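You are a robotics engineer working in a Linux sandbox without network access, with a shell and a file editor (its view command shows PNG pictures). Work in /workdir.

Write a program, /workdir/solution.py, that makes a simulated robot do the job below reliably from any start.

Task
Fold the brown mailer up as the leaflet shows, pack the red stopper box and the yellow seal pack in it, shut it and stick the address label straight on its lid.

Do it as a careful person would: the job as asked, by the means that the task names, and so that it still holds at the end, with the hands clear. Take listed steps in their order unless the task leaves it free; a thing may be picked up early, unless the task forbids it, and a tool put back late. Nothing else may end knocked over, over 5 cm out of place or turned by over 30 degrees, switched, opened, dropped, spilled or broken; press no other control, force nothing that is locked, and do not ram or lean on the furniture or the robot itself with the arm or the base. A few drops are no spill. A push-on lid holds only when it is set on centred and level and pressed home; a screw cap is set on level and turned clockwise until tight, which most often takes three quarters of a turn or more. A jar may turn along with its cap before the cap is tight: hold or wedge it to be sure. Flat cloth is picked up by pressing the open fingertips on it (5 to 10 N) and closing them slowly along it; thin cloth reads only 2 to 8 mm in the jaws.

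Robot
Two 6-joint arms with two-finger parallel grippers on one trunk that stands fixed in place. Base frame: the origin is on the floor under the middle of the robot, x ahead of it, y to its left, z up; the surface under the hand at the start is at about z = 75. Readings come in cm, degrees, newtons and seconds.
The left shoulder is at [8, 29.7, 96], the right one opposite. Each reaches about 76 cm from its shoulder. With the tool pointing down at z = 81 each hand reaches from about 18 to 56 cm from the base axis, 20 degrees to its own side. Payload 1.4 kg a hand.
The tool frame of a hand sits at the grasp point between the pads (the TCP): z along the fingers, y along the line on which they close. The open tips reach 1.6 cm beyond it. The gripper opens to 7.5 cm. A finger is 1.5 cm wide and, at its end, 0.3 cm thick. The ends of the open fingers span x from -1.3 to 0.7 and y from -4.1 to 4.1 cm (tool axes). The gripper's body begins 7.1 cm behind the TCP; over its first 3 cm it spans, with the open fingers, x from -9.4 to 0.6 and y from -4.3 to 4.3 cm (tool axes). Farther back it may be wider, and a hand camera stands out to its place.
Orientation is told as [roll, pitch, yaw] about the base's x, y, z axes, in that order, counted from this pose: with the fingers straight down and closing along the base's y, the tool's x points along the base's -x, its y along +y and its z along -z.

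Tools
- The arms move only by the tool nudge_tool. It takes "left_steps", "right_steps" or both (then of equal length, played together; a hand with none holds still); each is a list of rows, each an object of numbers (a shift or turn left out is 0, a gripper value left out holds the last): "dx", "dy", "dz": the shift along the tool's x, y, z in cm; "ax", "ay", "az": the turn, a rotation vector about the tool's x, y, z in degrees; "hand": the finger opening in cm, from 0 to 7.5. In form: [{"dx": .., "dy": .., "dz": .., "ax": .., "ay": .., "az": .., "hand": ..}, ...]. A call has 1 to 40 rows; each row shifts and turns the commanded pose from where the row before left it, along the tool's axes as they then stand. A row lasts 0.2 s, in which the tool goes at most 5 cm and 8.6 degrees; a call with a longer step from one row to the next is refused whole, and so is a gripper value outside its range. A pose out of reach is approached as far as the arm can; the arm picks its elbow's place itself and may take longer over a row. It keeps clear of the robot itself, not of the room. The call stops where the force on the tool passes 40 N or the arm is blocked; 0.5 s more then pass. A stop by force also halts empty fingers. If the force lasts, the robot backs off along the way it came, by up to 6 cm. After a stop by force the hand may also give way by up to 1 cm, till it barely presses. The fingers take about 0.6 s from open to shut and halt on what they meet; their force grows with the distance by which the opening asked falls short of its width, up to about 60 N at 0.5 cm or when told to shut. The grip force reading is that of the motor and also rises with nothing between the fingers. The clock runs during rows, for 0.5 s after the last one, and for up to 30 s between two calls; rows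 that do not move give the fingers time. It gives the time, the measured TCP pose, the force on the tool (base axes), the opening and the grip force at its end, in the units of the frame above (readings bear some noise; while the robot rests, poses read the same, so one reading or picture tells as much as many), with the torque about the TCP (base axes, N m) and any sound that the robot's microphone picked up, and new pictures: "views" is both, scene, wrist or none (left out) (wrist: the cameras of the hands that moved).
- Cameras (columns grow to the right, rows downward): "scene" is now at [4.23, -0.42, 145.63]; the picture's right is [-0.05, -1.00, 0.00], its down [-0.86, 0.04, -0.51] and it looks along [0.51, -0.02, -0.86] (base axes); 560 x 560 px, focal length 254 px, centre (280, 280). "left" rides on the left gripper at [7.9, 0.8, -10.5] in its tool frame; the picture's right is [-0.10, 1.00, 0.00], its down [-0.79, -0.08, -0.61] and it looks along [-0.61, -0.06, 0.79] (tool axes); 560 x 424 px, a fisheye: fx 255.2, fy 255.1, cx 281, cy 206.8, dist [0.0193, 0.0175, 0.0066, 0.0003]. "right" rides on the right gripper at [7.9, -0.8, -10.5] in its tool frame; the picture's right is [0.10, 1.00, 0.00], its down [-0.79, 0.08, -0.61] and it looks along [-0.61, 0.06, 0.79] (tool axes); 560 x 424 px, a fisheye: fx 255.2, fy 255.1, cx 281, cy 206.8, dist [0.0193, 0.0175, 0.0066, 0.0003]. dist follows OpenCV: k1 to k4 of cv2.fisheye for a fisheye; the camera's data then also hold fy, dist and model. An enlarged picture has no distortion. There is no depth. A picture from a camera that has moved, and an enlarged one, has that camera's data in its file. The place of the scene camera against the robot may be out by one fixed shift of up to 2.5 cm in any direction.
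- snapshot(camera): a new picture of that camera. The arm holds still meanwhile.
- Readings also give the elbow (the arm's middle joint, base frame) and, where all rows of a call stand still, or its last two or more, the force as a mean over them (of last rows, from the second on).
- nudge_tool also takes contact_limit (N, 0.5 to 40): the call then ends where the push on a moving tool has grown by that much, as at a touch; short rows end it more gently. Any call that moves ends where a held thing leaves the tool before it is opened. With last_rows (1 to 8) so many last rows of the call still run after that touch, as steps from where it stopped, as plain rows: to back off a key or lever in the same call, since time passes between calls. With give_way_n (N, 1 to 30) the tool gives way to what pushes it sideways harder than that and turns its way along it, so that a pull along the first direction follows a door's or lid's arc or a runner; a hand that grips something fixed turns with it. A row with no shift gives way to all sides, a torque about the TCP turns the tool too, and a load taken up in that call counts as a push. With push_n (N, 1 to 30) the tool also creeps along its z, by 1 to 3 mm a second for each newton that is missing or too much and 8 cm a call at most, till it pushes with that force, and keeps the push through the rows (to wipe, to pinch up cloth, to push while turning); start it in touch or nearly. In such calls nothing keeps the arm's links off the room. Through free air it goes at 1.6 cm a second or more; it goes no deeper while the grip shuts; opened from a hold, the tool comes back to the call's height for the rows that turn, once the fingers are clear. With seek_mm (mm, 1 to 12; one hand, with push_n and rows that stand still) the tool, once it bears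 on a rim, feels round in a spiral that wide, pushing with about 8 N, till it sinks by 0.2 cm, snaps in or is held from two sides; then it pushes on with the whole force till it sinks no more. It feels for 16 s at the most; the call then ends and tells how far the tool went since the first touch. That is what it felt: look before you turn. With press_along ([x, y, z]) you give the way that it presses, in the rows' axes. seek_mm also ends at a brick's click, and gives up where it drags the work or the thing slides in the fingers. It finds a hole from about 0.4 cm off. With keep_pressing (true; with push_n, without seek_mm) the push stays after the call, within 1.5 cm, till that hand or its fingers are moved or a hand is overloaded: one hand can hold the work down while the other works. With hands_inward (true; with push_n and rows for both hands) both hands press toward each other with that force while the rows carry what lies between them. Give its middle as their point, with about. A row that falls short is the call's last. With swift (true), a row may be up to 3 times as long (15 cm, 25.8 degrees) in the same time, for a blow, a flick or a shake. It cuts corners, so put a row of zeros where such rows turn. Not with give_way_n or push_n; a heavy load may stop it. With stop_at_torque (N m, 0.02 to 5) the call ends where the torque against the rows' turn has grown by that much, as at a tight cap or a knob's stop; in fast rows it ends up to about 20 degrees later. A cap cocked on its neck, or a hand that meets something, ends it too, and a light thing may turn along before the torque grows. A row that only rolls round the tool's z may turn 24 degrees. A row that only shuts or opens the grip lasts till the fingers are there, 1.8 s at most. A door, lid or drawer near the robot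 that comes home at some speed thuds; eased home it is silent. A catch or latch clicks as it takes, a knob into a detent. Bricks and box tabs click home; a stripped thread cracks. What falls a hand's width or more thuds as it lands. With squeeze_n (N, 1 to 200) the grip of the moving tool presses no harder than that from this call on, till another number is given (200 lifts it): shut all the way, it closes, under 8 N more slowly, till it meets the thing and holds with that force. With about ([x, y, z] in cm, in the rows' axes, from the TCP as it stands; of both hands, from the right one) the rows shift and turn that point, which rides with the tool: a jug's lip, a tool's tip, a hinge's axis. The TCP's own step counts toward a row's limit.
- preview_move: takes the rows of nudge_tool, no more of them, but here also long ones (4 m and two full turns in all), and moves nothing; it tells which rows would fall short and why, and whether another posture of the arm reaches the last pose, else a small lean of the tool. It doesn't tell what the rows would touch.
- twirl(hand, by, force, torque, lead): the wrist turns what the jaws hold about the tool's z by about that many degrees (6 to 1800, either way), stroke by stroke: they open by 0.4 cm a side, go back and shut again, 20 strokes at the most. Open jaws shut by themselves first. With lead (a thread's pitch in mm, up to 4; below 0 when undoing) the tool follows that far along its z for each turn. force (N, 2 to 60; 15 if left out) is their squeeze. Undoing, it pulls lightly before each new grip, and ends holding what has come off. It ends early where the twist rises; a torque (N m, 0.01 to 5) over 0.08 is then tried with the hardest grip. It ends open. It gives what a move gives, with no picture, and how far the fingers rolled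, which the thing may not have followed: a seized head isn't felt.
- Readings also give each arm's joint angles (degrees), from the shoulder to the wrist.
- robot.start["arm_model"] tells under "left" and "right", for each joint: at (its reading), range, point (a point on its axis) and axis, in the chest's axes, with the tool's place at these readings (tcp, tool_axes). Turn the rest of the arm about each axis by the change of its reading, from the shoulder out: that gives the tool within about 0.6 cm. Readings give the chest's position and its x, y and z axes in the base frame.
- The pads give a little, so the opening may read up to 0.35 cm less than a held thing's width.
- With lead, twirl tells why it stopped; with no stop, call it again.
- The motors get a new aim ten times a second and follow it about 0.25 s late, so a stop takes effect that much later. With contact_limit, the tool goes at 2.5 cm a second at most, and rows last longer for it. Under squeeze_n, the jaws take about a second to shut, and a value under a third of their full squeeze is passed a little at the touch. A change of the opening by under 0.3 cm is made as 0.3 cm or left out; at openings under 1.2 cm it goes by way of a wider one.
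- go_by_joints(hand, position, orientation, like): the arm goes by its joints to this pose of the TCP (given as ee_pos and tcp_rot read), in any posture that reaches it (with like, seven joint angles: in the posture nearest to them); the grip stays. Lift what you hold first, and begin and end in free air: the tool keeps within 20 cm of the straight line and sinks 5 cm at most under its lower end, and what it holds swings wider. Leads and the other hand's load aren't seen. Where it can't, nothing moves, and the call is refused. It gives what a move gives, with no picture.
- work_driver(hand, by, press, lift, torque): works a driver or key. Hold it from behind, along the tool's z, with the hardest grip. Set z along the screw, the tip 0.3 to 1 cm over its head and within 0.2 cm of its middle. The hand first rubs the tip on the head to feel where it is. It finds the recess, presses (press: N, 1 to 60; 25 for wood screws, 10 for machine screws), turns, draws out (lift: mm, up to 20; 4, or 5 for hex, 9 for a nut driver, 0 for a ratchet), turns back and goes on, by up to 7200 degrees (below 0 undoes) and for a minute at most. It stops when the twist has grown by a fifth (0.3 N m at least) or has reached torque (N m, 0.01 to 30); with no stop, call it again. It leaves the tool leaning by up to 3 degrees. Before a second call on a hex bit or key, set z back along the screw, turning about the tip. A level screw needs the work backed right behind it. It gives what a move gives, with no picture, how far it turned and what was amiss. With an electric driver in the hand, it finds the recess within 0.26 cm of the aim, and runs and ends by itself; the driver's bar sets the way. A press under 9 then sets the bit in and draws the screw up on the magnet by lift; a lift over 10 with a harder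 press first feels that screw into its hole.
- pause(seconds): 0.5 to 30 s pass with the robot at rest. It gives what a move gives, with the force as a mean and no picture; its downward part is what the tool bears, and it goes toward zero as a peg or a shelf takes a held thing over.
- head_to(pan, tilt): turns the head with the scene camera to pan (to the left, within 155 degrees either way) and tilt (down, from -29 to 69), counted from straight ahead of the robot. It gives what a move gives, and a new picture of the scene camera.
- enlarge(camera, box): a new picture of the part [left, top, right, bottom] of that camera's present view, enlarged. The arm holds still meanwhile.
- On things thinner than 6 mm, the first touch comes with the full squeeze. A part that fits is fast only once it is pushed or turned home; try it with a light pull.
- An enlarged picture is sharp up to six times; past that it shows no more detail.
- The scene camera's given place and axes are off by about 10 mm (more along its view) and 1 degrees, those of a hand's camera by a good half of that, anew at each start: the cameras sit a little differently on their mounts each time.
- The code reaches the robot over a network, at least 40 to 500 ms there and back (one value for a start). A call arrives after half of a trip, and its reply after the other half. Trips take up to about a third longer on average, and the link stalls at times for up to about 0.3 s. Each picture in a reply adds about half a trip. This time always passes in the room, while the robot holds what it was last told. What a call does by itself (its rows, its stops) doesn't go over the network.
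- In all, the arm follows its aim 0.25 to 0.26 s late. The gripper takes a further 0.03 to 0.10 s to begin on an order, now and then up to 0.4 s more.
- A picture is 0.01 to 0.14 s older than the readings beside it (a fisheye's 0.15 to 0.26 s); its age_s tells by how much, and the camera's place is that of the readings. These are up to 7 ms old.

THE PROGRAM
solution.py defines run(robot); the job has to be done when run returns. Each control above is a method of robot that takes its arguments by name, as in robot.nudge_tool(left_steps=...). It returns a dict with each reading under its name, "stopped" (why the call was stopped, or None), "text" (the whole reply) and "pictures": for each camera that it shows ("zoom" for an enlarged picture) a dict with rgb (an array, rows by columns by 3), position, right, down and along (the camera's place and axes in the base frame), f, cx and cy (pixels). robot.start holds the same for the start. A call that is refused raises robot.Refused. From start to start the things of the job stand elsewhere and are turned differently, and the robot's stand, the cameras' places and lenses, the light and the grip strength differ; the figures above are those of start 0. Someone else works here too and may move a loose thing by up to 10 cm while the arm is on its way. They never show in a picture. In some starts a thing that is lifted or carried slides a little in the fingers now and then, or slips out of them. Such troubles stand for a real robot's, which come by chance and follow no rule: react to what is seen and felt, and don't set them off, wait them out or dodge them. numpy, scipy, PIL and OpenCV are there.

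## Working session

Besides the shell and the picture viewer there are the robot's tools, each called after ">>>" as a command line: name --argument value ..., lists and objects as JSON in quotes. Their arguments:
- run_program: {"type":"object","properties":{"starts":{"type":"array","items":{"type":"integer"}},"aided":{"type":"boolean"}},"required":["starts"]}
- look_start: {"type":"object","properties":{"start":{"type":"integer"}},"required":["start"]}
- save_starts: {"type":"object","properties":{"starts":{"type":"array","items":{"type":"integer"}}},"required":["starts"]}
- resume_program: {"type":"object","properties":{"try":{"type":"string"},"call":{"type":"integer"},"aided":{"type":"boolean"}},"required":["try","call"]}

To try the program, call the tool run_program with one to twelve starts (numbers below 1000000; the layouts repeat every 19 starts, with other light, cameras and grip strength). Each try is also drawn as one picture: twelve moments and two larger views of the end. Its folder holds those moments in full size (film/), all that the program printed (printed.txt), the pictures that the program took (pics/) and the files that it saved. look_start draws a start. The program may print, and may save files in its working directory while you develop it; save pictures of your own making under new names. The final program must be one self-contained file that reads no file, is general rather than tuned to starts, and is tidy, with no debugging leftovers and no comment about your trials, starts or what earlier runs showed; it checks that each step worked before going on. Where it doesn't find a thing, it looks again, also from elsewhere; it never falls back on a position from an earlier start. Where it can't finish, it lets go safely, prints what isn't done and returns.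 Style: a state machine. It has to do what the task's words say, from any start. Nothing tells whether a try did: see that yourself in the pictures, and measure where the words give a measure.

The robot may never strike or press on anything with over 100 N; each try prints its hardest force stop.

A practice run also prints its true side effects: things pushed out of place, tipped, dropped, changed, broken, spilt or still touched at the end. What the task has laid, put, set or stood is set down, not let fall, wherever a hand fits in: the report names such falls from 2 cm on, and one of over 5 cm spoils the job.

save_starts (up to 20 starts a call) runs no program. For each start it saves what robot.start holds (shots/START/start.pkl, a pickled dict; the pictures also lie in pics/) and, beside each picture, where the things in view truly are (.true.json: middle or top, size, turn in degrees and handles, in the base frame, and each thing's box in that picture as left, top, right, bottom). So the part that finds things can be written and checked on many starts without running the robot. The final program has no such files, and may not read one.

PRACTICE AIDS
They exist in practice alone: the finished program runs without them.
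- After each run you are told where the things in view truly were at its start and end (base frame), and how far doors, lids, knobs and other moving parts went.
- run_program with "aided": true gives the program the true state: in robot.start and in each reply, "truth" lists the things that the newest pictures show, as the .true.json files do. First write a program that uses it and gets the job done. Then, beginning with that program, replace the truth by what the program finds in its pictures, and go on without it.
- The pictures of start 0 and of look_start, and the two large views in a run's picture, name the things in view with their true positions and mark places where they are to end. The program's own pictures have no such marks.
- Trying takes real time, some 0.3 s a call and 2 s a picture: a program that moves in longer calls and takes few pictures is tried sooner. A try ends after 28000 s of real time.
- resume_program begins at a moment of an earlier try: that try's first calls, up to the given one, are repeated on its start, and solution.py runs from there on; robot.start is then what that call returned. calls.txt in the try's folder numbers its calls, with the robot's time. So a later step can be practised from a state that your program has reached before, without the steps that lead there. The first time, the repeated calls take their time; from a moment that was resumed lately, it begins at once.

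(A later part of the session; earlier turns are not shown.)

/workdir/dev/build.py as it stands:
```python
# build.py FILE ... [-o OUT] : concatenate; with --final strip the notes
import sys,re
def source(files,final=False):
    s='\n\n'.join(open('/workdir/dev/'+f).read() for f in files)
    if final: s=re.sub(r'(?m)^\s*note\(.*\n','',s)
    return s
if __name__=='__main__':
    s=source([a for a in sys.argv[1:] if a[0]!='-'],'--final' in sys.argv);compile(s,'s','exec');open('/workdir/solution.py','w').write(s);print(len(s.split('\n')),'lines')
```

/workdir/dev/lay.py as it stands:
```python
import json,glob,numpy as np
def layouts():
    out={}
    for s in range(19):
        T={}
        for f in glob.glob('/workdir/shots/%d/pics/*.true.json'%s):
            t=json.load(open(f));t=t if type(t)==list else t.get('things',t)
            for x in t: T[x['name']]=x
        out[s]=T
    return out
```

```bash
cd /workdir/dev; cat fin/g_job.py
```

```text
def both(crease, value):
    return {f"{hand} {crease}": value for hand in SIDE}


def flap(hand, outer, top, inner):
    return {f"{hand} outer wall": outer, f"{hand} wall top": top, f"{hand} inner wall": inner}


OPEN_BOX = {"front wall": 90, "back wall": 90, **both("front ear", 90), **both("back ear", 90),
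            **flap("left", 90, 90, 90), **flap("right", 90, 90, 90)}
UNSEEN = ground((20, -60), (80, 60), 2, FEEDER[2] + 0.5).reshape(-1, 3)


class Bench:
    """What the robot knows of the work before it, and the skills that the steps share."""

    def __init__(self, robot):
        self.arms = Arms(robot)
        self.eyes = Eyes(self.arms)
        self.shape = self.room = self.zone = self.load = None
        self.items, self.stations, self.unseen, self.moved = {}, {}, {}, set()

    @property
    def place(self):
        return vec(*self.shape.origin[:2], heading(self.shape.M[:, 0]))

    def side(self, hand):
        return Side(hand, self.shape.origin, self.shape.M)

    def angle(self, crease):
        return self.shape.angles.get(crease, 0)

    def card(self):
        return card_points(self.shape.angles)

    def expect(self, angles=(), place=None):
        """Note what a move should have done to the mailer."""
        x, y, yaw = self.place if place is None else place
        self.shape = Shape(vec(x, y, TABLE), turn(EZ, yaw), {**self.shape.angles, **dict(angles)})

    def look(self, ranges=()):
        """See where the mailer is, and how the creases stand that may be anywhere within ranges."""
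        ranges, points, fits = dict(ranges), put(self.card(), self.place), []
        low, high = points.min(0), points.max(0)
        for reach in (3, 12):
            view = self.eyes.close((low + high) / 2, (high - low).max() + 3 * reach + 4)
            shape = fit(view, self.shape, ranges, reach)[1]
            fits.append((share_met(view, shape), shape))
            if fits[-1][0] > 0.5:
                break
        share, shape = max(fits, key=lambda result: result[0])
        note("  look", share, vec(*shape.origin[:2], heading(shape.M[:, 0])), *[f"{n} {shape.angles[n]:.0f}" for n in ranges])
        if share < 0.3:
            raise Trouble("the mailer does not look as it should")
        self.expect({name: shape.angles[name] for name in ranges}, vec(*shape.origin[:2], heading(shape.M[:, 0])))

    def confirm(self):
        """With a hand about to touch it, make sure that the mailer is still where it was."""
        before = self.place
        self.look()
        if not near(self.place, before, (1.2, 1.2, 4)):
            raise Trouble("the mailer has been moved")

    def in_box(self, item):
        return near(self.side("left").local(put(np.zeros(3), item.place)), 0, (5, 8, 1))

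    def find(self, name):
        """Look for an item. One that was put in the box and shows nowhere else is hidden by the box's walls."""
        known = self.items.get(name)
        item = known and self.eyes.item_near(name, self.shape, known.place)
        item = item or self.eyes.search(self.eyes.find_item, name, self.shape) or (known and self.in_box(known) and known)
        if not item:
            raise Trouble(f"did not find the {name}")
        self.items[name] = item
        return item

    def obstacles(self, but=None):
        if self.room is None:
            return UNSEEN
        things = [item_points(item) for name, item in self.items.items() if name != but]
        return np.vstack([put(self.card(), self.place), self.room.fixed] + things)

    def travel(self, hand, pose, *more, want=3.0, but=None):
        self.arms.go(hand, *self.arms.way_to(hand, pose, self.obstacles(but), want), *more)

    def work(self, hand, strokes):
        for speed, way in strokes:
            self.arms.go(hand, *way, speed=speed)

    def reach(self, hand, strokes, confirm=False):
        """Go through free air to where the strokes begin, and make them."""
        (speed, way), *rest = strokes
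        if confirm or speed < 3:
            self.travel(hand, way[0])
            if confirm:
                self.confirm()
            self.work(hand, [(speed, way[1:])] * (len(way) > 1) + rest)
        else:
            self.travel(hand, *way)
            self.work(hand, rest)

    def together(self, strokes):
        """Both hands go to where their strokes begin, and make them in step."""
        for hand in SIDE:
            self.travel(hand, strokes[hand][0][1][0])
        self.confirm()
        for (speed, left), (_, right) in zip(strokes["left"], strokes["right"]):
            self.arms.move({"left": left, "right": right}, speed)

    def park(self, *hands):
        for hand in hands or SIDE:
            if np.linalg.norm(self.arms.aim(hand).p - parking(hand).p) > 0.1:
                self.travel(hand, parking(hand))
            self.arms.anchor(hand)

    def check_hold(self, hand):
        if not 0.08 < self.arms.opening(hand) < 1.5:
            raise Trouble(f"the {hand} hand has no hold on the card")

    def take(self, hand, grip, squeeze=200, confirm=True):
        """Grip an upright part of the mailer from above. Gives the hand's pose."""
        self.reach(hand, [(3, from_above(grip))], confirm)
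        self.arms.grip(hand, 0, squeeze)
        self.check_hold(hand)
        return opened(self.arms.pose(hand), 0)

    def release(self, hand, up=8.0, back=0.0):
        """Ease off, open the fingers and draw them away."""
        pose = self.arms.pose(hand)
        self.arms.go(hand, pose, speed=1)
        self.arms.grip(hand, 3)
        self.arms.go(hand, shifted(backed(pose, back), up * EZ), speed=2)

    def lift_off(self, hand, up=9.0):
        pose = self.arms.pose(hand)
        self.arms.go(hand, pose, shifted(pose, up * EZ), speed=2)

    def carry(self, hand, goal):
        aim = self.arms.aim(hand)
        self.arms.go(hand, *[carried(aim, self.place, place) for place in between(self.place, goal)[1:]], speed=1.5)
        self.expect(place=goal)
        self.check_hold(hand)

    def haul(self, hand, grip, goal, squeeze=200):
        """Take hold of the mailer and slide it to goal. The hand keeps its hold."""
        places = [] if near(self.place, goal, (1, 1, 3)) else self.room.path(self.card(), self.place, goal, hand, grip)
        self.take(hand, grip, squeeze)
        for place in places:
            self.carry(hand, place)
        self.look()
        for _ in range(2):
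            if near(self.place, goal, (1, 1, 3)):
                break
            self.carry(hand, goal)
            self.look()

    def haul_by_ear(self, hand, lean, goal):
        """Haul by a back ear. Where that grip is out of reach, another one first brings the mailer nearer."""
        for first, first_lean in [(hand, lean), *itertools.product((hand, OTHER[hand]), (25, 35, 8))]:
            if self.room.admits(first, ear_grip(self.side(first), first_lean)):
                break
        else:
            first, first_lean = hand, lean
        self.haul(first, ear_grip(self.side(first), first_lean), goal)
        if (first, first_lean) != (hand, lean):
            self.release(first)
            if first != hand:
                self.park(first)
            self.haul(hand, ear_grip(self.side(hand), lean), goal)

    def check_below(self, name, hand):
        """The item as the hand over it sees it. If it does not, the scene camera has to show it there twice."""
        item = self.items[name]
        seen = self.eyes.item_below(hand, name, self.shape, item)
        if not seen and not near(self.unseen.get(name, np.zeros(3)), item.place, (1, 1, 5)):
            self.unseen[name] = item.place
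            raise Trouble(f"the {name} is not under the hand")
        return seen or item

    def pick(self, name, hand, grasp):
        above = shifted(taking(grasp, self.items[name].place), 4.5 * EZ)
        self.travel(hand, above)
        slack = self.arms.settle(hand, above.p)
        item = self.check_below(name, hand)
        pose = taking(grasp, item.place)
        if apart(shifted(pose, 4.5 * EZ), above)[0] > 0.4:
            self.arms.go(hand, shifted(pose, slack + 4.5 * EZ), speed=1)
            slack = self.arms.settle(hand, pose.p + 4.5 * EZ)
        self.arms.go(hand, shifted(pose, slack), speed=1)
        if self.arms.pose(hand).p[2] > pose.p[2] + 1.3:
            raise Trouble(f"a finger came down on something beside the {name}")
        self.arms.settle(hand, pose.p, 1)
        self.arms.grip(hand, 0, 25)
        if abs(self.arms.opening(hand) + 0.15 - item.size[1]) > 0.6:
            raise Trouble(f"did not get the {name} squarely")
        self.load = name, hand, grasp
        self.arms.go(hand, opened(shifted(pose, 5.5 * EZ), 0), speed=1)

    def check_load(self):
        name, hand, _ = self.load
        if self.arms.opening(hand) < self.items[name].size[1] - 1:
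            self.load = None
            raise Trouble(f"the {name} slipped out of the fingers")

    def set_down(self, place, heights, floor=0.0):
        """Lower the carried item onto place, by way of these heights, and open the fingers."""
        name, hand, grasp = self.load
        self.check_load()
        slack = self.arms.settle(hand, setting(grasp, place, heights[0]).p)
        for height in heights[1:]:
            pose = setting(grasp, place, height)
            self.arms.go(hand, shifted(pose, slack), speed=1)
            if self.arms.pose(hand).p[2] > pose.p[2] + 1.3:
                self.arms.go(hand, setting(grasp, place, heights[0]), speed=1)
                raise Trouble(f"the {name} met something on its way down")
        self.check_load()
        self.arms.settle(hand, setting(grasp, place, floor + 0.05).p, 2)
        self.arms.grip(hand, min(7.5, self.items[name].size[1] + (0.7 if floor else 2)))
        self.items[name], self.load = self.items[name]._replace(place=place), None

    def set_on_table(self, place):
        name, hand, grasp = self.load
        self.travel(hand, setting(grasp, place, 5.5), want=5.5, but=name)
        self.set_down(place, (5.5, 0.7))
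        self.arms.go(hand, shifted(self.arms.aim(hand), 5.5 * EZ), speed=1.5)

    def packing_points(self, name):
        """What will stand in the way when that item is taken to be packed."""
        others = [item_points(item) for other, item in self.items.items() if other != name]
        return np.vstack([put(card_points(OPEN_BOX), self.stations["lid"])] + others)

    def put_aside(self, name, busy):
        """Move an item off the busy points, to where it is easy to take. Tells whether there was a way to."""
        item = self.items[name]
        choice = find_grasp(self.room, item, self.obstacles(name), GRASPS, SIDE)
        busy = np.vstack([busy] + [item_points(thing) for other, thing in self.items.items() if other != name])
        place = choice and spare_place(self.room, item, *choice, busy, self.packing_points(name))
        note("aside", name, choice, item.place, place)
        if place is None:
            return False
        self.pick(name, *choice)
        self.set_on_table(place)
        self.moved.add(name)
        self.park()
        return True

    def clear(self, places):
        """Put aside the items that lie where the mailer will pass."""
        busy = np.vstack([self.zone, sweep(self.card()[::3], [self.place, *places])])
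        tree = cKDTree(busy[:, :2])
        for name in SIZES:
            if tree.query(item_points(self.find(name))[:, :2])[0].min() < (0.3 if name in self.moved else 1.5):
                self.put_aside(name, np.vstack([busy, put(FLAT, self.stations["back ears"])]))

    def let_go(self):
        """After trouble: put back what is carried, free the fingers and take the hands away."""
        def free(hand):
            pose, opening = self.arms.pose(hand), self.arms.opening(hand)
            if np.linalg.norm(pose.p - parking(hand).p) > 3:
                self.arms.go(hand, pose, speed=1)
                self.arms.grip(hand, min(7.5, opening + 2 * (opening > 0.05)))
                self.arms.go(hand, backed(pose, 3), shifted(backed(pose, 5), 4 * EZ), speed=1)

        steps = [lambda: self.load and self.set_on_table(self.items[self.load[0]].place)]
        steps += [functools.partial(step, hand) for step in (free, self.park) for hand in ("right", "left")]
        for step in steps:
            try:
                step()
            except Trouble as trouble:
                print("While letting go:", trouble)
        self.load = None


class Job(Bench):
    """The state machine.

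    A state starts with the hands parked. It looks whether its step is done and, if so, gives the next state.
    If not, it does the step and gives itself, so that the result is checked.
    """

    def __init__(self, robot):
        super().__init__(robot)
        self.visits, self.latched = Counter(), set()

    def run(self):
        state = self.survey
        while state:
            self.visits[state] += 1
            note("==", state.__name__, self.visits[state], "t", self.arms.now["time"])
            if self.visits[state] > self.TRIES.get(state.__name__, 6):
                steps = list(self.LEFT_TO_DO)
                print("Not done:", "; ".join(self.LEFT_TO_DO[step] for step in steps[steps.index(state.__name__):]))
                return
            try:
                self.park()
                state = state()
            except Trouble as trouble:
                print(f"Trouble in {state.__name__}: {trouble}")
                note("TROUBLE", trouble)
                self.let_go()

    TRIES = {"survey": 3, "fold_back_ears": 14, "fold_front_ears": 7, "pack": 10}
    LEFT_TO_DO = {
        "survey": "finding the things", "fold_back_ears": "the back ears", "raise_front_wall": "the front wall",
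        "fold_front_ears": "the front ears", "roll_left_side": "the back and left walls",
        "roll_right_side": "the right wall", "pack": "packing", "shut_lid": "shutting the lid", "stick_label": "the label"}

    def survey(self):
        """Find everything, get cameras and hands to agree, and choose where each step is done."""
        self.room = None
        for self.eyes.gaze in GAZES:
            self.eyes.wide()
            self.shape = self.eyes.find_blank()
            if self.shape:
                break
        else:
            raise Trouble("did not find the flat mailer")
        sightings = {hand: self.sight(hand) for hand in SIDE}
        self.confirm()
        self.expect(place=self.place + self.eyes.calibrate(sightings))
        label = self.eyes.search(self.eyes.find_label)
        if label is None:
            raise Trouble("did not find the label")
        self.room = self.eyes.map_room(self.shape, [self.find(name) for name in SIZES], label)
        self.plan()
        return self.fold_back_ears

    def sight(self, hand):
        seen = []
        for spot, lean in POSTURES:
            if len(seen) < 3:
                self.travel(hand, Side.of(hand, np.zeros(3)).tip(spot, lean))
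                seen += filter(None, [self.eyes.sight(hand, self.shape)])
< truncated lines 334-489 >
...    self.release("left", 0, 7)
            self.arms.go("left", Pose(self.arms.aim("left").p + side.along(-3, -10, 3), self.side("left").tool(0, 10, 20)))
        slide, aim = np.clip(self.stations["left side"][0] - self.place[0], 0, 4), 88
        steps = zip(np.linspace(start, aim, 5), np.linspace(0, slide, 5))
        self.arms.go("right", *[back_wall_at(side, grip, start, angle, 4, shift) for angle, shift in steps], speed=0.8)
        self.expect({"back wall": 87}, self.place + (0.8 * slide, 0, 0))
        for tolerance in (1.5, 2, 2.5, 3.5):
            self.check_hold("right")
            self.look({"back wall": (65, 98)})
            if abs(self.angle("back wall") - 88) < tolerance:
                return
            aim += 88 - self.angle("back wall")
            self.arms.go("right", back_wall_at(side, grip, start, aim, 5, slide), speed=0.8)
        raise Trouble("the back wall did not come upright")

    def roll_right_side(self):
        if self.side_is_done("right"):
            self.expect(OPEN_BOX)
            return self.pack
        self.haul("left", wall_grip(self.side("left")), self.stations["right side"], 25)
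        self.roll_side("right", 20)
        self.release("left", 7)
        return self.roll_right_side

    def roll_side(self, hand, tilt):
        """With the other hand holding the mailer: roll a side flap over the ears and seat its tabs."""
        holder, outer, clicks = OTHER[hand], hand + " outer wall", self.arms.clicks
        if self.angle(outer) > 80:
            last = side_roll(self.side(hand))[0][1][-1]
            self.reach(hand, [(1.5, [shifted(last, 7 * EZ), last])])
        else:
            above, under = side_scoop(self.side(hand))
            level, flat = self.arms.aim(holder), self.angle(outer) < 25
            self.reach(hand, [above])
            if flat:
                self.arms.go(holder, leaned(self.side(holder), level, tilt), speed=0.6)
            self.work(hand, [under])
            if flat:
                self.arms.go(holder, level, speed=0.6)
                self.expect({outer: 17})
                self.look({outer: (0, 35)})
            self.work(hand, side_roll(self.side(hand)))
            self.expect({**flap(hand, 90, 92, 55), hand + " front ear": 90, hand + " back ear": 90})
            self.look({hand + " wall top": (0, 100), hand + " inner wall": (0, 100)})
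            if self.angle(hand + " wall top") + self.angle(hand + " inner wall") < 70:
                raise Trouble(f"the {hand} flap did not roll over")
        self.work(hand, side_clinch(self.side(hand)))
        self.expect(flap(hand, 90, 80, 100))
        self.seat_tabs(hand, clicks)
        self.arms.grip(hand, 2.2)
        side = self.side(hand)
        self.arms.go(hand, palm(side, 0, 2.2, 2.5), opened(wall_grip(side), 2.2), speed=1)
        self.arms.go(hand, opened(shifted(wall_grip(side), 7 * EZ), 3), speed=2)
        if self.arms.clicks > clicks:
            self.latched.add(hand)
            self.expect(flap(hand, 90, 90, 90))

    def seat_tabs(self, hand, clicks):
        """Press the wall's top with the jaws lightly shut, till its tabs click into their slots."""
        for force in (13, 16, 20):
            self.look()
            side = self.side(hand)
            self.arms.grip(hand, 0, 5)
            self.arms.go(hand, palm(side, 4), palm(side, force), speed=0.4)
            if self.arms.clicks == clicks:
                rocked = [swung(palm(side, force), side.at(0, 9.5, 7.5), turn(side.M @ EX, a)) for a in (4, -4, 0)]
                self.arms.go(hand, *rocked, speed=0.3)
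            if self.arms.clicks > clicks:
                return
            self.arms.go(hand, opened(self.arms.pose(hand), 0), speed=1)
            self.arms.grip(hand, 0)

    def pack(self):
        self.look()
        if not near(self.place, self.stations["lid"], (2, 2.5, 6)):
            self.haul("left", wall_grip(self.side("left")), self.stations["lid"], 25)
            self.release("left", 7)
            return self.pack
        for name, v in SEATS.items():
            item = self.find(name)
            u_low, v_low, _ = self.side("left").local(put(corners(item.size), item.place)).min(0)
            u_high, v_high, _ = self.side("left").local(put(corners(item.size), item.place)).max(0)
            inside = self.in_box(item)
            note("seat", name, vec(u_low, u_high, v_low, v_high))
            if inside and u_low > -5.4 and -8.2 < v_low and v_high < (8.2 if v > 0 else 0.4):
                continue
            choice = find_grasp(self.room, item, self.obstacles(name), PACKING)
            if choice:
                self.put_in(name, choice[1], v)
            elif inside:
                continue
            elif not self.put_aside(name, put(self.card(), self.place)):
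                raise Trouble(f"found no way to take the {name}")
            return self.pack
        return self.shut_lid

    def put_in(self, name, grasp, v):
        self.pick(name, "left", grasp)
        way = packing_way(grasp, self.place, v)
        self.travel("left", way[0], want=5.5, but=name)
        self.check_load()
        self.look()
        self.arms.go("left", *packing_way(grasp, self.place, v), speed=2)
        self.set_down(vec(*put(vec(0.4, v, 0), self.place)[:2], self.place[2]), (9.2, 5, 1.1), CARD)
        out = shifted(self.arms.aim("left"), self.side("left").along(-1, -0.4 * np.sign(v), 10))
        self.arms.go("left", out, speed=1.2)
        self.arms.go("left", shifted(out, self.side("left").along(-3.5, 16 - v, 2)))

    def shut_lid(self):
        self.look({"lid": (-10, 95), "tuck flap": (-15, 100), **both("lid wing", (-5, 95))})
        lid = self.angle("lid")
        if lid > 84:
            self.expect({"lid": 90, "tuck flap": 90, **both("lid wing", 90)})
            return self.stick_label
        if lid > 58:
            raise Trouble("the tuck flap is outside the front wall")
        if lid < 18 or min(self.angle(hand + " lid wing") for hand in SIDE) < 70:
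            self.fold_wings()
        elif lid < 40:
            self.lower_lid()
        if self.angle("lid") < 36:
            raise Trouble("the lid did not stay down")
        holder = self.side("left")
        self.reach("left", brace(holder))
        self.crease_tuck(holder)
        self.tuck_in(holder)
        return self.shut_lid

    def fold_wings(self):
        lid = max(self.angle("lid"), -4)
        self.together({hand: wing_fold(self.side(hand), min(self.angle(hand + " lid wing"), 65), lid) for hand in SIDE})
        for hand in SIDE:
            self.check_hold(hand)
        self.expect({"lid": 47, "tuck flap": -5, **both("lid wing", 90)})
        self.arms.go("right", wing_grip(self.side("right"), 95, 49, down=5))
        self.leave_wing("left")
        self.lower_lid(held=True)

    def leave_wing(self, hand):
        pose = self.arms.pose(hand)
        self.arms.go(hand, pose)
        self.arms.grip(hand, 1.5)
        self.arms.go(hand, backed(pose, 5.5), speed=1)
        self.arms.go(hand, shifted(backed(pose, 5.5), self.side(hand).along(3, 5, 3)))

    def lower_lid(self, held=False):
        """A fingertip bends the lid down so far that it springs back to half shut."""
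        self.look({"lid": (15, 60)})
        side, lid = self.side("left"), self.angle("lid")
        self.reach("left", [(3, [on_lid(side, lid, gap=4), on_lid(side, lid, gap=1)]), (0.6, [on_lid(side, lid, 2.5)])])
        if held:
            self.leave_wing("right")
        goal, force = 66, 4
        for _ in range(2):
            steps = zip(np.linspace(lid, goal, 4), np.linspace(2.5, force, 4))
            self.arms.go("left", *[on_lid(side, *step) for step in steps], speed=0.8)
            for _ in range(3):
                u, _, z = side.local(self.arms.point("left", LID_TOUCH)) - HINGE
                short = goal - 1 - np.degrees(np.arctan2(-u, z))
                note("lid short", short, force)
                if not 2.5 < short < 30:
                    break
                force += short / 3
                self.arms.go("left", on_lid(side, goal, force), speed=0.5)
            self.arms.go("left", *[on_lid(side, goal, force)] * 3, on_lid(side, goal), on_lid(side, 42, gap=2), speed=1)
            self.expect({"lid": 44, "tuck flap": 0})
            self.look({"lid": (15, 60)})
            side, lid = self.side("left"), self.angle("lid")
            if lid > 41:
                break
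            goal += min(10, 47 - lid)

    def braced(self, holder, stroke, pushes):
        """The right hand makes a stroke while the left one pushes back on the lid's hinge."""
        self.arms.move({"right": stroke[1], "left": [bracing(holder, push) for push in pushes]}, stroke[0])

    def crease_tuck(self, holder):
        self.look({"lid": (30, 58)})
        if self.angle("tuck flap") < 8:
            strokes = tuck_start(self.side("right"), self.angle("lid"), self.angle("tuck flap"))
            self.reach("right", strokes[:2])
            self.check_hold("right")
            self.work("right", strokes[2:])
            self.expect({"lid": 45, "tuck flap": 12})
            self.look({"lid": (30, 58), "tuck flap": (0, 30)})
        for _ in range(3):
            if self.angle("tuck flap") > 42:
                return
            approach, fold, away = tuck_fold(self.side("right"), self.angle("lid"), self.angle("tuck flap"))
            self.reach("right", [approach])
            self.braced(holder, fold, (2.5, 3.5, 4))
            self.braced(holder, away, (2, 1.5))
            self.expect({"lid": 44, "tuck flap": 50})
            self.look({"lid": (25, 62), "tuck flap": (0, 75)})
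        if self.angle("tuck flap") <= 42:
            raise Trouble("the tuck flap did not take a crease")

    def tuck_in(self, holder):
        """Push the tuck flap under, take that corner between the fingers and lead it down behind the front wall."""
        side, start, extra = self.side("right"), np.clip(self.angle("lid"), 40, 48), np.zeros(3)

        def lag(lid):
            """How far the near finger is off its spot on the flap; the force is put right by that."""
            tip = side.local(self.arms.point("right", side.finger(-1, self.arms.opening("right"))))
            off = (tuck_spot(lid) - tip) * (1, 0, 1)
            extra[:] += np.clip(off, -1.5, 1.5) * (1.07, 0, 2.67) * (np.abs(off) > 0.25)
            note("lag", lid, off, extra)
            return off

        def corner(lid, opening, down=0.0):
            force = TUCK_PUSH * slant(lid + TUCKED + 90) + down * slant(lid + 90) + extra
            return near_finger(side, tuck_spot(lid), 32 + (lid - start) / 2, opening, force)

        approach, under = tuck_under(side, self.angle("lid"), self.angle("tuck flap"), start)
        self.reach("right", [approach])
        self.braced(holder, under, np.linspace(2, 4, 6))
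        for _ in range(4):
            if lag(start) @ slant(start + TUCKED + 90) < 0.5:
                break
            self.arms.go("right", corner(start, 5.6), speed=0.5)
        else:
            raise Trouble("the tuck flap did not go under the lid")
        span = 3.8 / np.sin(np.radians(122 - start)) + 0.2
        self.arms.go("right", *[corner(start, opening) for opening in (5.2, span + 0.4, span)], speed=0.5)
        lag(start)
        for step in range(1, 9):
            lid = min(start + 7 * step, 67)
            self.arms.go("right", corner(lid, span, min(3, 1.5 * step)), speed=0.5)
            if lag(lid)[2] > -0.5 and lid == 67:
                break
        over, home = lid_home(side, 67)
        self.braced(holder, over, (1, 0))
        self.work("right", [home])
        self.expect({"lid": 90, "tuck flap": 90})
        self.arms.go("left", bracing(holder, None, 1), bracing(holder, None, 2, 8), speed=1.5)
        self.lift_off("right", 8)

    def stick_label(self):
        self.look({"lid": (60, 95)})
        if self.angle("lid") < 84:
            return self.shut_lid
        (u, v, askew), overlap = self.eyes.label_at(put(vec(0, -1.75, 7.5), self.place), self.shape.M)
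        note("on lid", u, v, askew, overlap)
        if overlap > 0.7 and self.visits[self.stick_label] > 1:
            print(f"Done. The label lies {abs(askew):.0f} degrees off straight.")
            return None
        held = self.take_label()
        lay = label_lay(self.place, held)
        self.work("right", lay[:2])
        left = self.side("left")
        first = dab(left, 2, -0.5)
        self.reach("left", [(3, [shifted(first[0], 4.5 * EZ), first[0]]), (0.6, first[1:])])
        self.work("right", lay[2:])
        self.park("right")
        spots = ((0, -1.75), (-3.2, 0.2), (-3.2, -3.7), (0, -3.7), (3.2, -3.7), (3.2, 0.2))
        self.arms.go("left", first[1], first[0], speed=1)
        for spot in spots:
            above, on, pressing = dab(left, *spot)
            self.arms.go("left", above, speed=2)
            self.arms.go("left", on, pressing, pressing, on, above, speed=0.7)
        self.lift_off("left", 6)
        return self.stick_label

    def take_label(self):
        """Peel the label off its feeder and bring it over the lid. Gives how it sits in the fingers."""
        label = self.eyes.search(self.eyes.find_label)
        if label is None:
            raise Trouble("did not find the label")
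        for spare, azimuth, pitch in itertools.product((ROOMY, (2, -1)), (35, 28, 42, 20, 50), (20, 28, 35, 12)):
            pinch, held = label_pinch(label, azimuth, pitch)
            strokes = label_take(label, pinch)
            poses = poses_of(strokes + label_lay(self.place, held)) + [label_shown(self.place, held)]
            if all(self.room.admits("right", pose, -1.2, spare) for pose in poses):
                break
        else:
            raise Trouble("cannot reach the label")
        note("label grasp", azimuth, pitch, spare)
        self.reach("right", strokes[:2])
        self.arms.settle("right", pinch.p, 2)
        self.arms.grip("right", 0, 15)
        if self.arms.opening("right") < 0.015:
            self.arms.grip("right", 4.5)
            pinch = label_pinch(label, azimuth, pitch, 3)[0]
            self.arms.settle("right", pinch.p, 2)
            self.arms.grip("right", 0, 15)
        self.work("right", label_take(label, pinch)[2:])
        self.look()
        self.travel("right", label_shown(self.place, held), want=8)
        M = self.arms.pose("right").R @ held.axes
        (u, v, askew), overlap = self.eyes.label_at(self.arms.point("right", TIP) - M @ held.tip, M)
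        note("in hand", u, v, askew, overlap)
        seen = overlap > 0.75 and np.hypot(u, v) < 3.5
        if not seen and self.arms.opening("right") < 0.015:
            raise Trouble("the label is not in the fingers")
        if not seen:
            return held
        # The label droops, so its picture overstates how deep it sits.
        return Held(held.axes @ turn(EZ, askew), (held.tip - vec(0.6 * u, v, 0)) @ turn(EZ, askew))


def run(robot):
    job = Job(robot)
    job.run()
```

```bash
cd /workdir/dev; sed -n 325,495p fin/g_job.py
```

```text
        self.plan()
        return self.fold_back_ears

    def sight(self, hand):
        seen = []
        for spot, lean in POSTURES:
            if len(seen) < 3:
                self.travel(hand, Side.of(hand, np.zeros(3)).tip(spot, lean))
                seen += filter(None, [self.eyes.sight(hand, self.shape)])
        self.park(hand)
        if len(seen) < 2:
            raise Trouble(f"the {hand} hand's camera did not see the mailer")
        return seen

    def plan(self):
        half_done = card_points({**OPEN_BOX, **flap("right", 0, 0, 0)})[::3]
        wishes = {"back ears": ((35, 2, 0), FLAT, both_ears_needs),
                  "front wall": ((43, 2, 0), FLAT, front_wall_needs, FRONT_WALL_WAYS),
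                  "front ears": ((37, 0, 0), FLAT, front_ears_needs),
                  "lid": ((43, 7, 0), card_points(OPEN_BOX)[::3], lid_needs)}
        self.stations = {name: self.room.station(*wish) for name, wish in wishes.items()}
        self.stations["left side"] = self.room.station(self.stations["front ears"] + (3, 0, 0), FLAT, left_side_needs)
        self.stations["right side"] = self.room.station(self.stations["lid"], half_done, right_side_needs)
        note("stations", *self.stations.values())
        scoop = poses_of(side_scoop(Side.of("left", self.stations["left side"])))
        places = [self.stations[name] for name in ("front wall", "front ears", "left side")]
        self.zone = np.vstack([sweep(FLAT, places), put(half_done, self.stations["right side"]),
                               [pose.p + vec(x, 1, 0) for pose in scoop for x in (-1, 2, 5)]])

    def fold_back_ears(self):
        self.look(both("back ear", (0, 110)))
        flat = [hand for hand in SIDE if self.angle(hand + " back ear") < 74]
        if not flat:
            return self.raise_front_wall
        for hand, lean in itertools.product(flat, (4, 14)):
            if self.room.allows(back_ear_needs(hand, lean, self.place)):
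                self.clear([self.place])
                self.fold_back_ear(hand, lean)
                return self.fold_back_ears
        hand, goal = OTHER[flat[0]], self.stations["back ears"]
        if len(flat) == 1 and self.room.admits(hand, ear_grip(self.side(hand))):
            self.clear([goal])
            self.haul(hand, ear_grip(self.side(hand)), goal)
            self.release(hand)
        else:
            pair, goal = shoves(self.room, self.place, goal)[0]
            note("shove", pair, goal)
            self.clear([goal])
            self.together({hand: peg_shove(hand, pair, self.place, goal) for hand in SIDE})
            self.expect(place=goal)
        return self.fold_back_ears

    def fold_back_ear(self, hand, lean):
        ear, holder = hand + " back ear", OTHER[hand]
        self.reach(holder, ear_hold(self.side(holder), lean), confirm=True)
        self.look()
        for drag in (5, 6.5, 8):
            if self.angle(ear) < 8:
                self.reach(hand, ear_lift(self.side(hand), lean, drag))
                self.expect({ear: 10})
                self.look({ear: (0, 35)})
        if self.angle(ear) < 8:
            raise Trouble(f"the {ear} did not come up")
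        self.reach(hand, ear_fold(self.side(hand), lean))
        self.expect({ear: 88})
        self.lift_off(holder)

    def raise_front_wall(self):
        self.look({"front wall": (0, 110)})
        wall, station = self.angle("front wall"), self.stations["front wall"]
        if wall > (84.5 if self.visits[self.raise_front_wall] < 4 else 80):
            return self.fold_front_ears
        hand, lean = self.room.choose(FRONT_WALL_WAYS, front_wall_needs, station)
        holder, flat = OTHER[hand], wall < 28
        if flat or not self.room.allows(wall_fold_needs(hand, self.place)):
            self.clear([station])
            self.haul_by_ear(holder, lean, station)
            if flat:
                self.start_front_wall(hand)
            else:
                self.release(holder)
        self.reach(holder, base_hold(self.side(holder)))
        if not flat:
            self.reach(hand, [(2, [wall_finger(self.side(hand), -15, z) for z in (7, 2)])])
        self.look({"front wall": (0, 110)})
        if self.angle("front wall") < 26:
            raise Trouble("the front wall did not come up")
        self.work(hand, wall_fold(self.side(hand), max(36, self.angle("front wall")), wall > 70))
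        self.expect({"front wall": 88, **both("front ear", -20)})
        self.lift_off(holder, 11)
        self.park()
        self.look(both("front ear", (-50, 10)))
        return self.raise_front_wall

    def start_front_wall(self, hand):
        """The other hand tips the blank up by its ear, so that a finger gets under the front wall and can bend it."""
        holder = OTHER[hand]
        above, under = wall_scoop(self.side(hand))
        level = self.arms.aim(holder)
        self.reach(hand, [above])
        self.arms.go(holder, nose_up(self.side(holder), level), speed=0.6)
        self.work(hand, [under])
        self.arms.go(holder, shifted(level, self.side(holder).along(-0.5, 0, 0)), speed=0.6)
        self.expect({"front wall": 22}, self.place + (0.7, 0, 0))
        self.release(holder)
        approach, (speed, press) = front_hold(self.side(holder))
        self.reach(holder, [approach])
        self.arms.move({holder: press, hand: wall_prop(self.side(hand))}, speed)
        self.look({"front wall": (0, 45)})
        self.work(hand, wall_start(self.side(hand)))
        self.expect({"front wall": 38})
        self.lift_off(holder, 4)

    def fold_front_ears(self):
        self.look(both("front ear", (-50, 110)))
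        open_ears = [hand for hand in SIDE if self.angle(hand + " front ear") < 70]
        if not open_ears:
            return self.roll_left_side
        hand = open_ears[0]
        ear, holder, station = hand + " front ear", OTHER[hand], self.stations["front ears"]
        self.clear([station])
        self.haul_by_ear(holder, 8, station)
        strokes = front_ear_fold(self.side(hand), max(10, self.angle(ear)))
        self.reach(hand, strokes[:2])
        self.check_hold(hand)
        self.work(hand, strokes[2:])
        self.expect({ear: 86})
        self.release(holder)
        return self.fold_front_ears

    def side_is_done(self, hand, more=()):
        self.look({**dict(more), **flap(hand, (0, 92), (0, 95), (-10, 110))})
        if hand in self.latched and self.angle(hand + " outer wall") > 80:
            self.expect({**flap(hand, 90, 90, 90), hand + " front ear": 90, hand + " back ear": 90})
            return True
        self.latched.discard(hand)
        return False

    def roll_left_side(self):
        if self.side_is_done("left", {"back wall": (0, 95)}):
            return self.roll_right_side
        self.clear([self.stations["left side"]])
        self.raise_back_wall()
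        self.roll_side("left", 15)
        self.release("right")
        return self.roll_left_side

    def raise_back_wall(self):
        """The left hand starts the back wall by its ear; the right one takes over and holds it upright."""
        first = self.angle("back wall") < 22
        if first:
            station = self.stations["front ears"]
            if not near(self.place, station, (1.5, 2.5, 7)):
                self.haul_by_ear("left", 8, station)
                self.release("left")
            side = self.side("left")
            grip = self.take("left", ear_grip(side, -2))
            self.arms.go("left", *[back_wall_at(side, grip, 0, angle) for angle in (0, 15, 38)], speed=0.8)
            self.expect({"back wall": 37})
            self.look({"back wall": (15, 50)})
        side, start = self.side("right"), self.angle("back wall")
        grip = self.take("right", ear_grip(side, start - 36, start), confirm=not first)
        self.arms.go("right", back_wall_at(side, grip, start, start), speed=0.8)
        if first:
            self.release("left", 0, 7)
            self.arms.go("left", Pose(self.arms.aim("left").p + side.along(-3, -10, 3), self.side("left").tool(0, 10, 20)))
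        slide, aim = np.clip(self.stations["left side"][0] - self.place[0], 0, 4), 88
        steps = zip(np.linspace(start, aim, 5), np.linspace(0, slide, 5))
        self.arms.go("right", *[back_wall_at(side, grip, start, angle, 4, shift) for angle, shift in steps], speed=0.8)
        self.expect({"back wall": 87}, self.place + (0.8 * slide, 0, 0))
        for tolerance in (1.5, 2, 2.5, 3.5):
```

```bash
cd /workdir/dev; cat ideal.py; cat fin/z_dev.py fin/z_run.py
```

```text
"""Ideal-world dry run of the whole job: arms follow exactly, looks confirm the belief."""
import sys,pickle,time,traceback;sys.path.insert(0,'/workdir/dev')
from build import source
from lay import layouts
exec(compile(source(['fin/%s.py'%f for f in 'a_core b_shape c_arms d_plan e_eyes f_moves g_job'.split()]),'/tmp/all.py','exec'))
open('/tmp/all.py','w').write(source(['fin/%s.py'%f for f in 'a_core b_shape c_arms d_plan e_eyes f_moves g_job'.split()]))
from guard import body_room,arm_room
VERB=0
def fmt(a): return ' '.join('%.1f'%x if isinstance(x,(float,np.floating)) else str(np.round(x,1).tolist()).replace(' ','') if isinstance(x,np.ndarray) else str(x) for x in a)
def note(*a):
    if VERB or a[0] in ('stations','aside','shove','TROUBLE','label grasp') or (a[0]=='route' and a[3]>1.5): print('    ',fmt(a))
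class Ideal:
    class Refused(Exception): pass
    def __init__(s,r):
        s.cmd={h:Pose(vec(*r[h+'_ee_pos']),from_rpy(r[h+'_tcp_rot'])) for h in SIDE};s.open={h:7.5 for h in SIDE};s.t=0;s.job=None;s.low={};s.width=None;s.start=s.reply();s.calls=0
    def reply(s):
        r={'time':s.t,'stopped':None}
        for h in SIDE:
            p,R=s.cmd[h][:2];r.update({h+'_ee_pos':p.tolist(),h+'_tcp_rot':Rotation.from_matrix(R@DOWN).as_euler('xyz',degrees=True).tolist(),h+'_opening':max(s.open[h],s.width[1] if s.width and s.width[0]==h else .22),h+'_joint angles':[0]*7})
        return r
    def preview_move(s,**k):
        (h,rr),=k.items();h=h.split('_')[0];p,R=s.cmd[h][:2]
        for w in rr: p=p+R@vec(w['dx'],w['dy'],w['dz']);R=R@from_rotvec(vec(w['ax'],w['ay'],w['az']))
        o=own_room(*pose_balls(h,Pose(p,R,4)),h);print('     preview %.1f'%o);return {'text':'fall short' if o<-1.2 else 'ok'}
    def worst(s,k,v):
        fr=[f.name for f in traceback.extract_stack() if f.filename=='/tmp/all.py' and f.name not in('call','play','move','go','work','run','reach')]
        key=(k,'/'.join(fr[:3]));s.low[key]=min(s.low.get(key,99),v)
    def nudge_tool(s,left_steps=None,right_steps=None,**k):
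        rows={h:r for h,r in (('left',left_steps),('right',right_steps)) if r};n=len(next(iter(rows.values())));s.t+=.2*n+.5+.3;s.calls+=1
        assert n<=40 and all(len(r)==n for r in rows.values())
        for i in range(n):
            for h,rr in rows.items():
                w=rr[i];p,R=s.cmd[h][:2];dp=vec(*[w.get(k,0) for k in ('dx','dy','dz')]);dr=vec(*[w.get(k,0) for k in ('ax','ay','az')])
                assert np.linalg.norm(dp)<=5 and np.linalg.norm(dr)<=8.6 and 0<=w.get('hand',0)<=7.5,w
                s.cmd[h]=Pose(p+R@dp,R@from_rotvec(dr));s.open[h]=w.get('hand',s.open[h])
                q,room=joints_for(h,*s.cmd[h][:2]);b=arm_balls(h,q,s.open[h])
                if room<2: s.worst('J'+h[0],room)
                o=own_room(*b,h)
                if o<-1.5: s.worst('body'+h[0],o)
                if s.job.room:
                    c=s.job.room.clearance(*b)
                    if c<.8: s.worst('fixed'+h[0],c)
                    for nm,it in s.job.items.items():
                        if not (s.job.load and s.job.load[0]==nm) and not any(f.name in('pick','set_down','set_on_table','put_in') for f in traceback.extract_stack()):
                            c=(cdist(b[0],item_points(it)).min(1)-b[1]).min()
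                            if c<-.2: s.worst(nm[:3]+h[0],c)
            g=gap(*[pose_balls(h,opened(s.cmd[h],s.open[h])) for h in SIDE])
            if g<1: s.worst('arms',g)
        return s.reply()
LAY=layouts();ROOMS=pickle.load(open('/workdir/dev/rooms.pkl','rb'))
class Mock(Job):
    def survey(s):
        T=s.T;m=T['brown mailer'];s.room=None;s.shape=Shape(vec(*m['centre'][:2],75),turn(EZ,m['yaw']+90),{})
        s.eyes.sight=lambda *a:1
        for h in SIDE: s.sight(h)
        s.items={n:Item(vec(*T[n]['centre'][:2],wrap(2*T[n]['yaw'])/2),SIZES[n]) for n in SIZES};l=T['address label'];s.lab=lab=vec(*l['centre'][:2],wrap(l['yaw']+90))
        if s.k in ROOMS: s.room=Room(s.arms,*ROOMS[s.k])
        else:
            feeder=vec(*put(vec(4.15,0,0),lab)[:2],lab[2]);s.room=Room(s.arms,rectangle({11:29,16:31,9:24}.get(s.k,17.5),84,-60,42),np.vstack([block_points(feeder,feeder[2],FEEDER),put(corners(LABEL,FEEDER[2]),lab)]))
        s.eyes.search=lambda f:lab;s.eyes.label_at=lambda *a:((0,0,0),.9 if s.arms.opening('right')<.3 and s.arms.aim('right').p[1]>-25 or s.stuck else 0);s.stuck=0
        t=time.time();s.plan();print('     plan %.1fs'%(time.time()-t));return s.fold_back_ears
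    def look(s,ranges=()):
        s.arms.robot.t+=2
        c=s.room.clearance(put(s.card(),s.place)) if s.room else 9
        if c<1: s.arms.robot.worst('card',c)
    def find(s,n): s.arms.robot.t+=2;return s.items[n]
    def pick(s,n,h,g):
        g0=s.arms.grip
        def grip(*a): s.arms.robot.width=(h,s.items[n].size[1]);g0(*a)
        s.arms.grip=grip;super().pick(n,h,g);s.arms.grip=g0
    def set_down(s,*a): super().set_down(*a);s.arms.robot.width=None
    def seat_tabs(s,h,c): s.arms.clicks+=1;super().seat_tabs(h,c)
    def take_label(s): r=super().take_label();s.stuck=1;return r
    def tuck_in(s,h):
        p=s.arms.point;side=s.side('right');s.arms.point=lambda *a:side.at(*tuck_spot(sys._getframe(1).f_locals['lid'])) if 'lid' in sys._getframe(1).f_locals else p(*a);super().tuck_in(h);s.arms.point=p
    def check_below(s,n,h): return s.items[n]
    def start_front_wall(s,h): print('     scoop',h,s.room.choose(FRONT_WALL_WAYS,front_wall_needs,s.stations['front wall']));super().start_front_wall(h)
if __name__=='__main__':
    VERB='-v' in sys.argv
    for k in [int(a) for a in sys.argv[1:] if a[0]!='-'] or range(19):
        t0=time.time();R=Ideal(pickle.load(open('/workdir/shots/%d/start.pkl'%k,'rb')));J=Mock(R);R.job=J;J.T=LAY[k];J.k=k;print('== layout',k,flush=True)
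        try: J.run()
        except Exception: traceback.print_exc()
        print('     t %.0f calls %d cpu %.0f'%(R.t,R.calls,time.time()-t0),'; '.join('%s %s %.1f'%(*a,v) for a,v in R.low.items()),flush=True)
import pickle as _pickle, time as _time
_LOG = []
def note(*a):
    def f(x):
        if isinstance(x, (float, np.floating)): return '%.2f' % x
        if isinstance(x, np.ndarray): return str(np.round(x, 1).tolist()).replace(' ', '')
        return str(x)
    print(len(_LOG), *map(f, a), file=open('log.txt', 'a'))
class Logged:
    def __init__(s, robot):
        s.robot = robot; s.start = robot.start; s.Refused = robot.Refused; s.last = dict(robot.start); s.said = {}
    def __getattr__(s, name):
        def call(**k):
            r = getattr(s.robot, name)(**k); s.last.update(r)
            keep = {a: b for a, b in s.last.items() if a not in ('text', 'arm_model', 'heard', 'pictures', 'truth') and 'reach' not in a}
            keep.update({a: b for a, b in r.items() if a != 'text'})
            _LOG.append((name, k, keep))
            for a, b in r.items():
                if (a in ('heard', 'stopped') and b) or 'out of reach' in a: note('  !!', a, str(b)[:170])
            if name == 'preview_move': note('  preview', r['text'][-150:].replace('\n', ' '))
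            for h in SIDE:
                if h + '_steps' in k and name == 'nudge_tool':
                    p, R = vec(*r[h + '_ee_pos']), from_rpy(r[h + '_tcp_rot'])
                    note('   .', h[0], 't%.0f' % r['time'], 'tip', p + R @ TIP, 'F', vec(*r[h + '_ft_force']), 'o', r[h + '_opening'])
            if name == 'enlarge':
                out = []
                for t in [t for t in r.get('truth', []) if 'centre' in t]:
                    n = t['name'].replace('brown mailer', '').strip().replace('left ', 'L').replace('right ', 'R').replace('front ', 'f').replace('back ', 'b').replace(' wall', '').replace('lid wing', 'wing').replace(' flap', '')
                    v = round(t['now']) if 'now' in t else '%s %s %s' % (str(t['centre']).replace(' ', ''), t['yaw'] + (90 if n in ('', 'address label') else 0), t['tilt'])
                    if s.said.get(n, 0) != v: out.append('%s %s' % (n[:6] or 'M', v))
                    s.said[n] = v
                if out: note('  T', '; '.join(out))
            return r
        return call
def save_log(): _pickle.dump(_LOG, open('log.pkl', 'wb'))
_CFG = dict(stop=None, troubles=4, resume=None, until=1500)
#CFG
class _Halt(Exception): pass
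_STATES, _note, _JOB = {}, note, []
def _snap(j):
    a, e = j.arms, j.eyes
    return dict(shape=j.shape and (j.shape.origin, j.shape.M, dict(j.shape.angles)), room=j.room and (j.room.outline, j.room.fixed), zone=j.zone,
                items={n: tuple(i) for n, i in j.items.items()}, stations=dict(j.stations), moved=set(j.moved), latched=set(j.latched),
                skew=dict(a.skew), offset=dict(a.offset), told={h: tuple(p) for h, p in a.told.items()}, unsure=set(a.unsure), fix=e.fix, tint=e.tint, gaze=e.gaze, hc=dict(e.hand_cameras),
                now={k: v for k, v in a.now.items() if k not in ('pictures', 'truth', 'text')})
def _restore(j, d):
    a, e = j.arms, j.eyes
    j.shape = Shape(*d['shape']); j.room = Room(a, *d['room']); j.zone = d['zone']; j.items = {n: Item(*i) for n, i in d['items'].items()}
    j.stations, j.moved, j.latched = d['stations'], d['moved'], d['latched']; a.skew, a.offset, a.unsure = d['skew'], d['offset'], d['unsure']
    a.told = {h: Pose(*p) for h, p in d['told'].items()}; e.fix, e.tint, e.gaze = d['fix'], d['tint'], d['gaze']; a.now.update(d['now']); e.hand_cameras = d.get('hc') or {h: (np.zeros(3), None) for h in SIDE}
def note(*a):
    _note(*a)
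    if a[0] == '==':
        _STATES[len(_LOG)] = a[1], _snap(_JOB[0]); _pickle.dump(_STATES, open('states.pkl', 'wb'))
        if a[1] == _CFG['stop'] or a[4] > _CFG['until']: raise _Halt
    if a[0] == 'TROUBLE':
        _CFG['troubles'] -= 1
        if _CFG['troubles'] <= 0: raise _Halt
def run(robot):
    robot = Logged(robot); keep = None
    if _CFG['resume']:
        name, keep = _pickle.load(open('/workdir/runs/%s/states.pkl' % _CFG['resume'][0], 'rb'))[_CFG['resume'][1]]
        robot.start = {**keep['now'], **robot.start}; robot.last = dict(robot.start)
    job = Job(robot); _JOB.append(job)
    if keep:
        _restore(job, keep); job.eyes.wide()
        def survey(): return getattr(job, name)
        job.survey = survey
    try: job.run()
    except _Halt: pass
    finally: save_log()
```

```bash
cd /workdir/dev; python ideal.py 10 12 5 18 2>&1 | cut -c1-260; python - <<'E'
import pickle,numpy as np
R=pickle.load(open('rooms.pkl','rb'))
print(sorted(R))
for k in (10,12,5,18):
    if k in R: print(k,np.round(R[k][0]).tolist())
E
```

```text
== layout 10
     stations [35.0,2.0,0.0] [43.0,2.0,0.0] [37.0,0.0,0.0] [44.0,6.0,0.0] [40.0,0.0,0.0] [44.0,6.0,0.0]
     plan 1.2s
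     aside yellow seal pack ('left', Grasp(lean=30, back=0, askew=0, roll=0, end=0)) [43.4,25.2,5.0] [58.0,26.0,-4.4]
     aside red stopper box ('left', Grasp(lean=30, back=0, askew=0, roll=0, end=0)) [47.5,13.5,-29.0] None
     aside red stopper box ('left', Grasp(lean=30, back=0, askew=0, roll=0, end=0)) [47.5,13.5,-29.0] None
     aside red stopper box ('left', Grasp(lean=30, back=0, askew=0, roll=0, end=0)) [47.5,13.5,-29.0] None
     aside red stopper box ('left', Grasp(lean=30, back=0, askew=0, roll=0, end=0)) [47.5,13.5,-29.0] None
     scoop right ('right', 25)
     aside red stopper box ('left', Grasp(lean=30, back=0, askew=0, roll=0, end=0)) [47.5,13.5,-29.0] None
     aside red stopper box ('left', Grasp(lean=38, back=1, askew=0, roll=0, end=0)) [47.5,13.5,-29.0] None
     aside red stopper box ('left', Grasp(lean=38, back=1, askew=0, roll=0, end=0)) [47.5,13.5,-29.0] None
     label grasp 35 20 (6, 0.3)
Done. The label lies 0 degrees off straight.
     t 834 calls 248 cpu 12 redl fold_back_ears/fold_back_ear -0.3; redl raise_front_wall/haul_by_ear/haul -0.3; redl raise_front_wall/start_front_wall -0.3; redl raise_front_wall/start_front_wall/lift_off -0.3; redl raise_front_wall -0.8; redl raise_front_wal
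== layout 12
     stations [35.0,2.0,0.0] [43.0,2.0,0.0] [37.0,0.0,0.0] [44.0,6.0,0.0] [40.0,0.0,0.0] [42.0,6.0,0.0]
     plan 1.6s
     shove (('wing', -1), ('wing', 1)) [43.5,7.0,-122.1]
     aside yellow seal pack ('left', Grasp(lean=30, back=0, askew=17, roll=0, end=0)) [62.0,17.2,-81.0] [62.5,24.5,-5.6]
     aside red stopper box ('left', Grasp(lean=30, back=0, askew=0, roll=0, end=0)) [39.8,24.2,-13.0] [50.5,30.5,0.6]
     shove (('front', 1), ('wing', -1)) [35.0,2.0,0.0]
     scoop right ('right', 25)
     label grasp 35 20 (6, 0.3)
Done. The label lies 0 degrees off straight.
     t 964 calls 288 cpu 18 fixedr stick_label/take_label/grip 0.2; fixedr stick_label/take_label 0.4
== layout 5
     stations [35.0,2.0,0.0] [43.0,2.0,0.0] [37.0,0.0,0.0] [44.0,6.0,0.0] [40.0,0.0,0.0] [44.0,6.0,0.0]
     plan 1.2s
     aside yellow seal pack ('left', Grasp(lean=30, back=0, askew=0, roll=0, end=0)) [35.5,28.3,17.0] [50.5,33.5,-35.5]
     aside red stopper box ('left', Grasp(lean=30, back=0, askew=0, roll=0, end=0)) [47.2,12.9,-14.0] [61.0,24.5,-5.7]
     scoop right ('right', 25)
     label grasp 35 20 (6, 0.3)
Done. The label lies 0 degrees off straight.
     t 887 calls 271 cpu 11 fixedr stick_label/take_label/grip -0.0; fixedr stick_label/take_label 0.2
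== layout 18
     stations [35.0,2.0,0.0] [43.0,2.0,0.0] [37.0,0.0,0.0] [44.0,6.0,0.0] [40.0,0.0,0.0] [44.0,6.0,0.0]
     plan 1.1s
     shove (('back', 1), ('front', -1)) [35.0,2.0,0.0]
     aside yellow seal pack ('left', Grasp(lean=30, back=0, askew=0, roll=0, end=0)) [47.1,26.1,-67.0] [50.5,33.5,-35.5]
     aside red stopper box ('left', Grasp(lean=30, back=0, askew=0, roll=0, end=0)) [58.0,17.6,12.0] [61.0,24.5,-5.7]
     scoop right ('right', 25)
     label grasp 35 20 (6, 0.3)
Done. The label lies 0 degrees off straight.
     t 892 calls 270 cpu 10 fixedr stick_label/take_label 0.1; fixedr stick_label/take_label/grip -0.2
[0, 1, 2, 3, 4, 5, 6, 7, 8, 9, 10, 11, 12, 13, 14, 15, 16, 17, 18]
10 [[20.0, -71.0], [88.0, -71.0], [88.0, 34.0], [20.0, 34.0]]
12 [[20.0, -71.0], [88.0, -71.0], [88.0, 34.0], [20.0, 34.0]]
5 [[16.0, -71.0], [84.0, -71.0], [84.0, 38.0], [16.0, 38.0]]
18 [[16.0, -71.0], [85.0, -71.0], [85.0, 39.0], [16.0, 39.0]]
```

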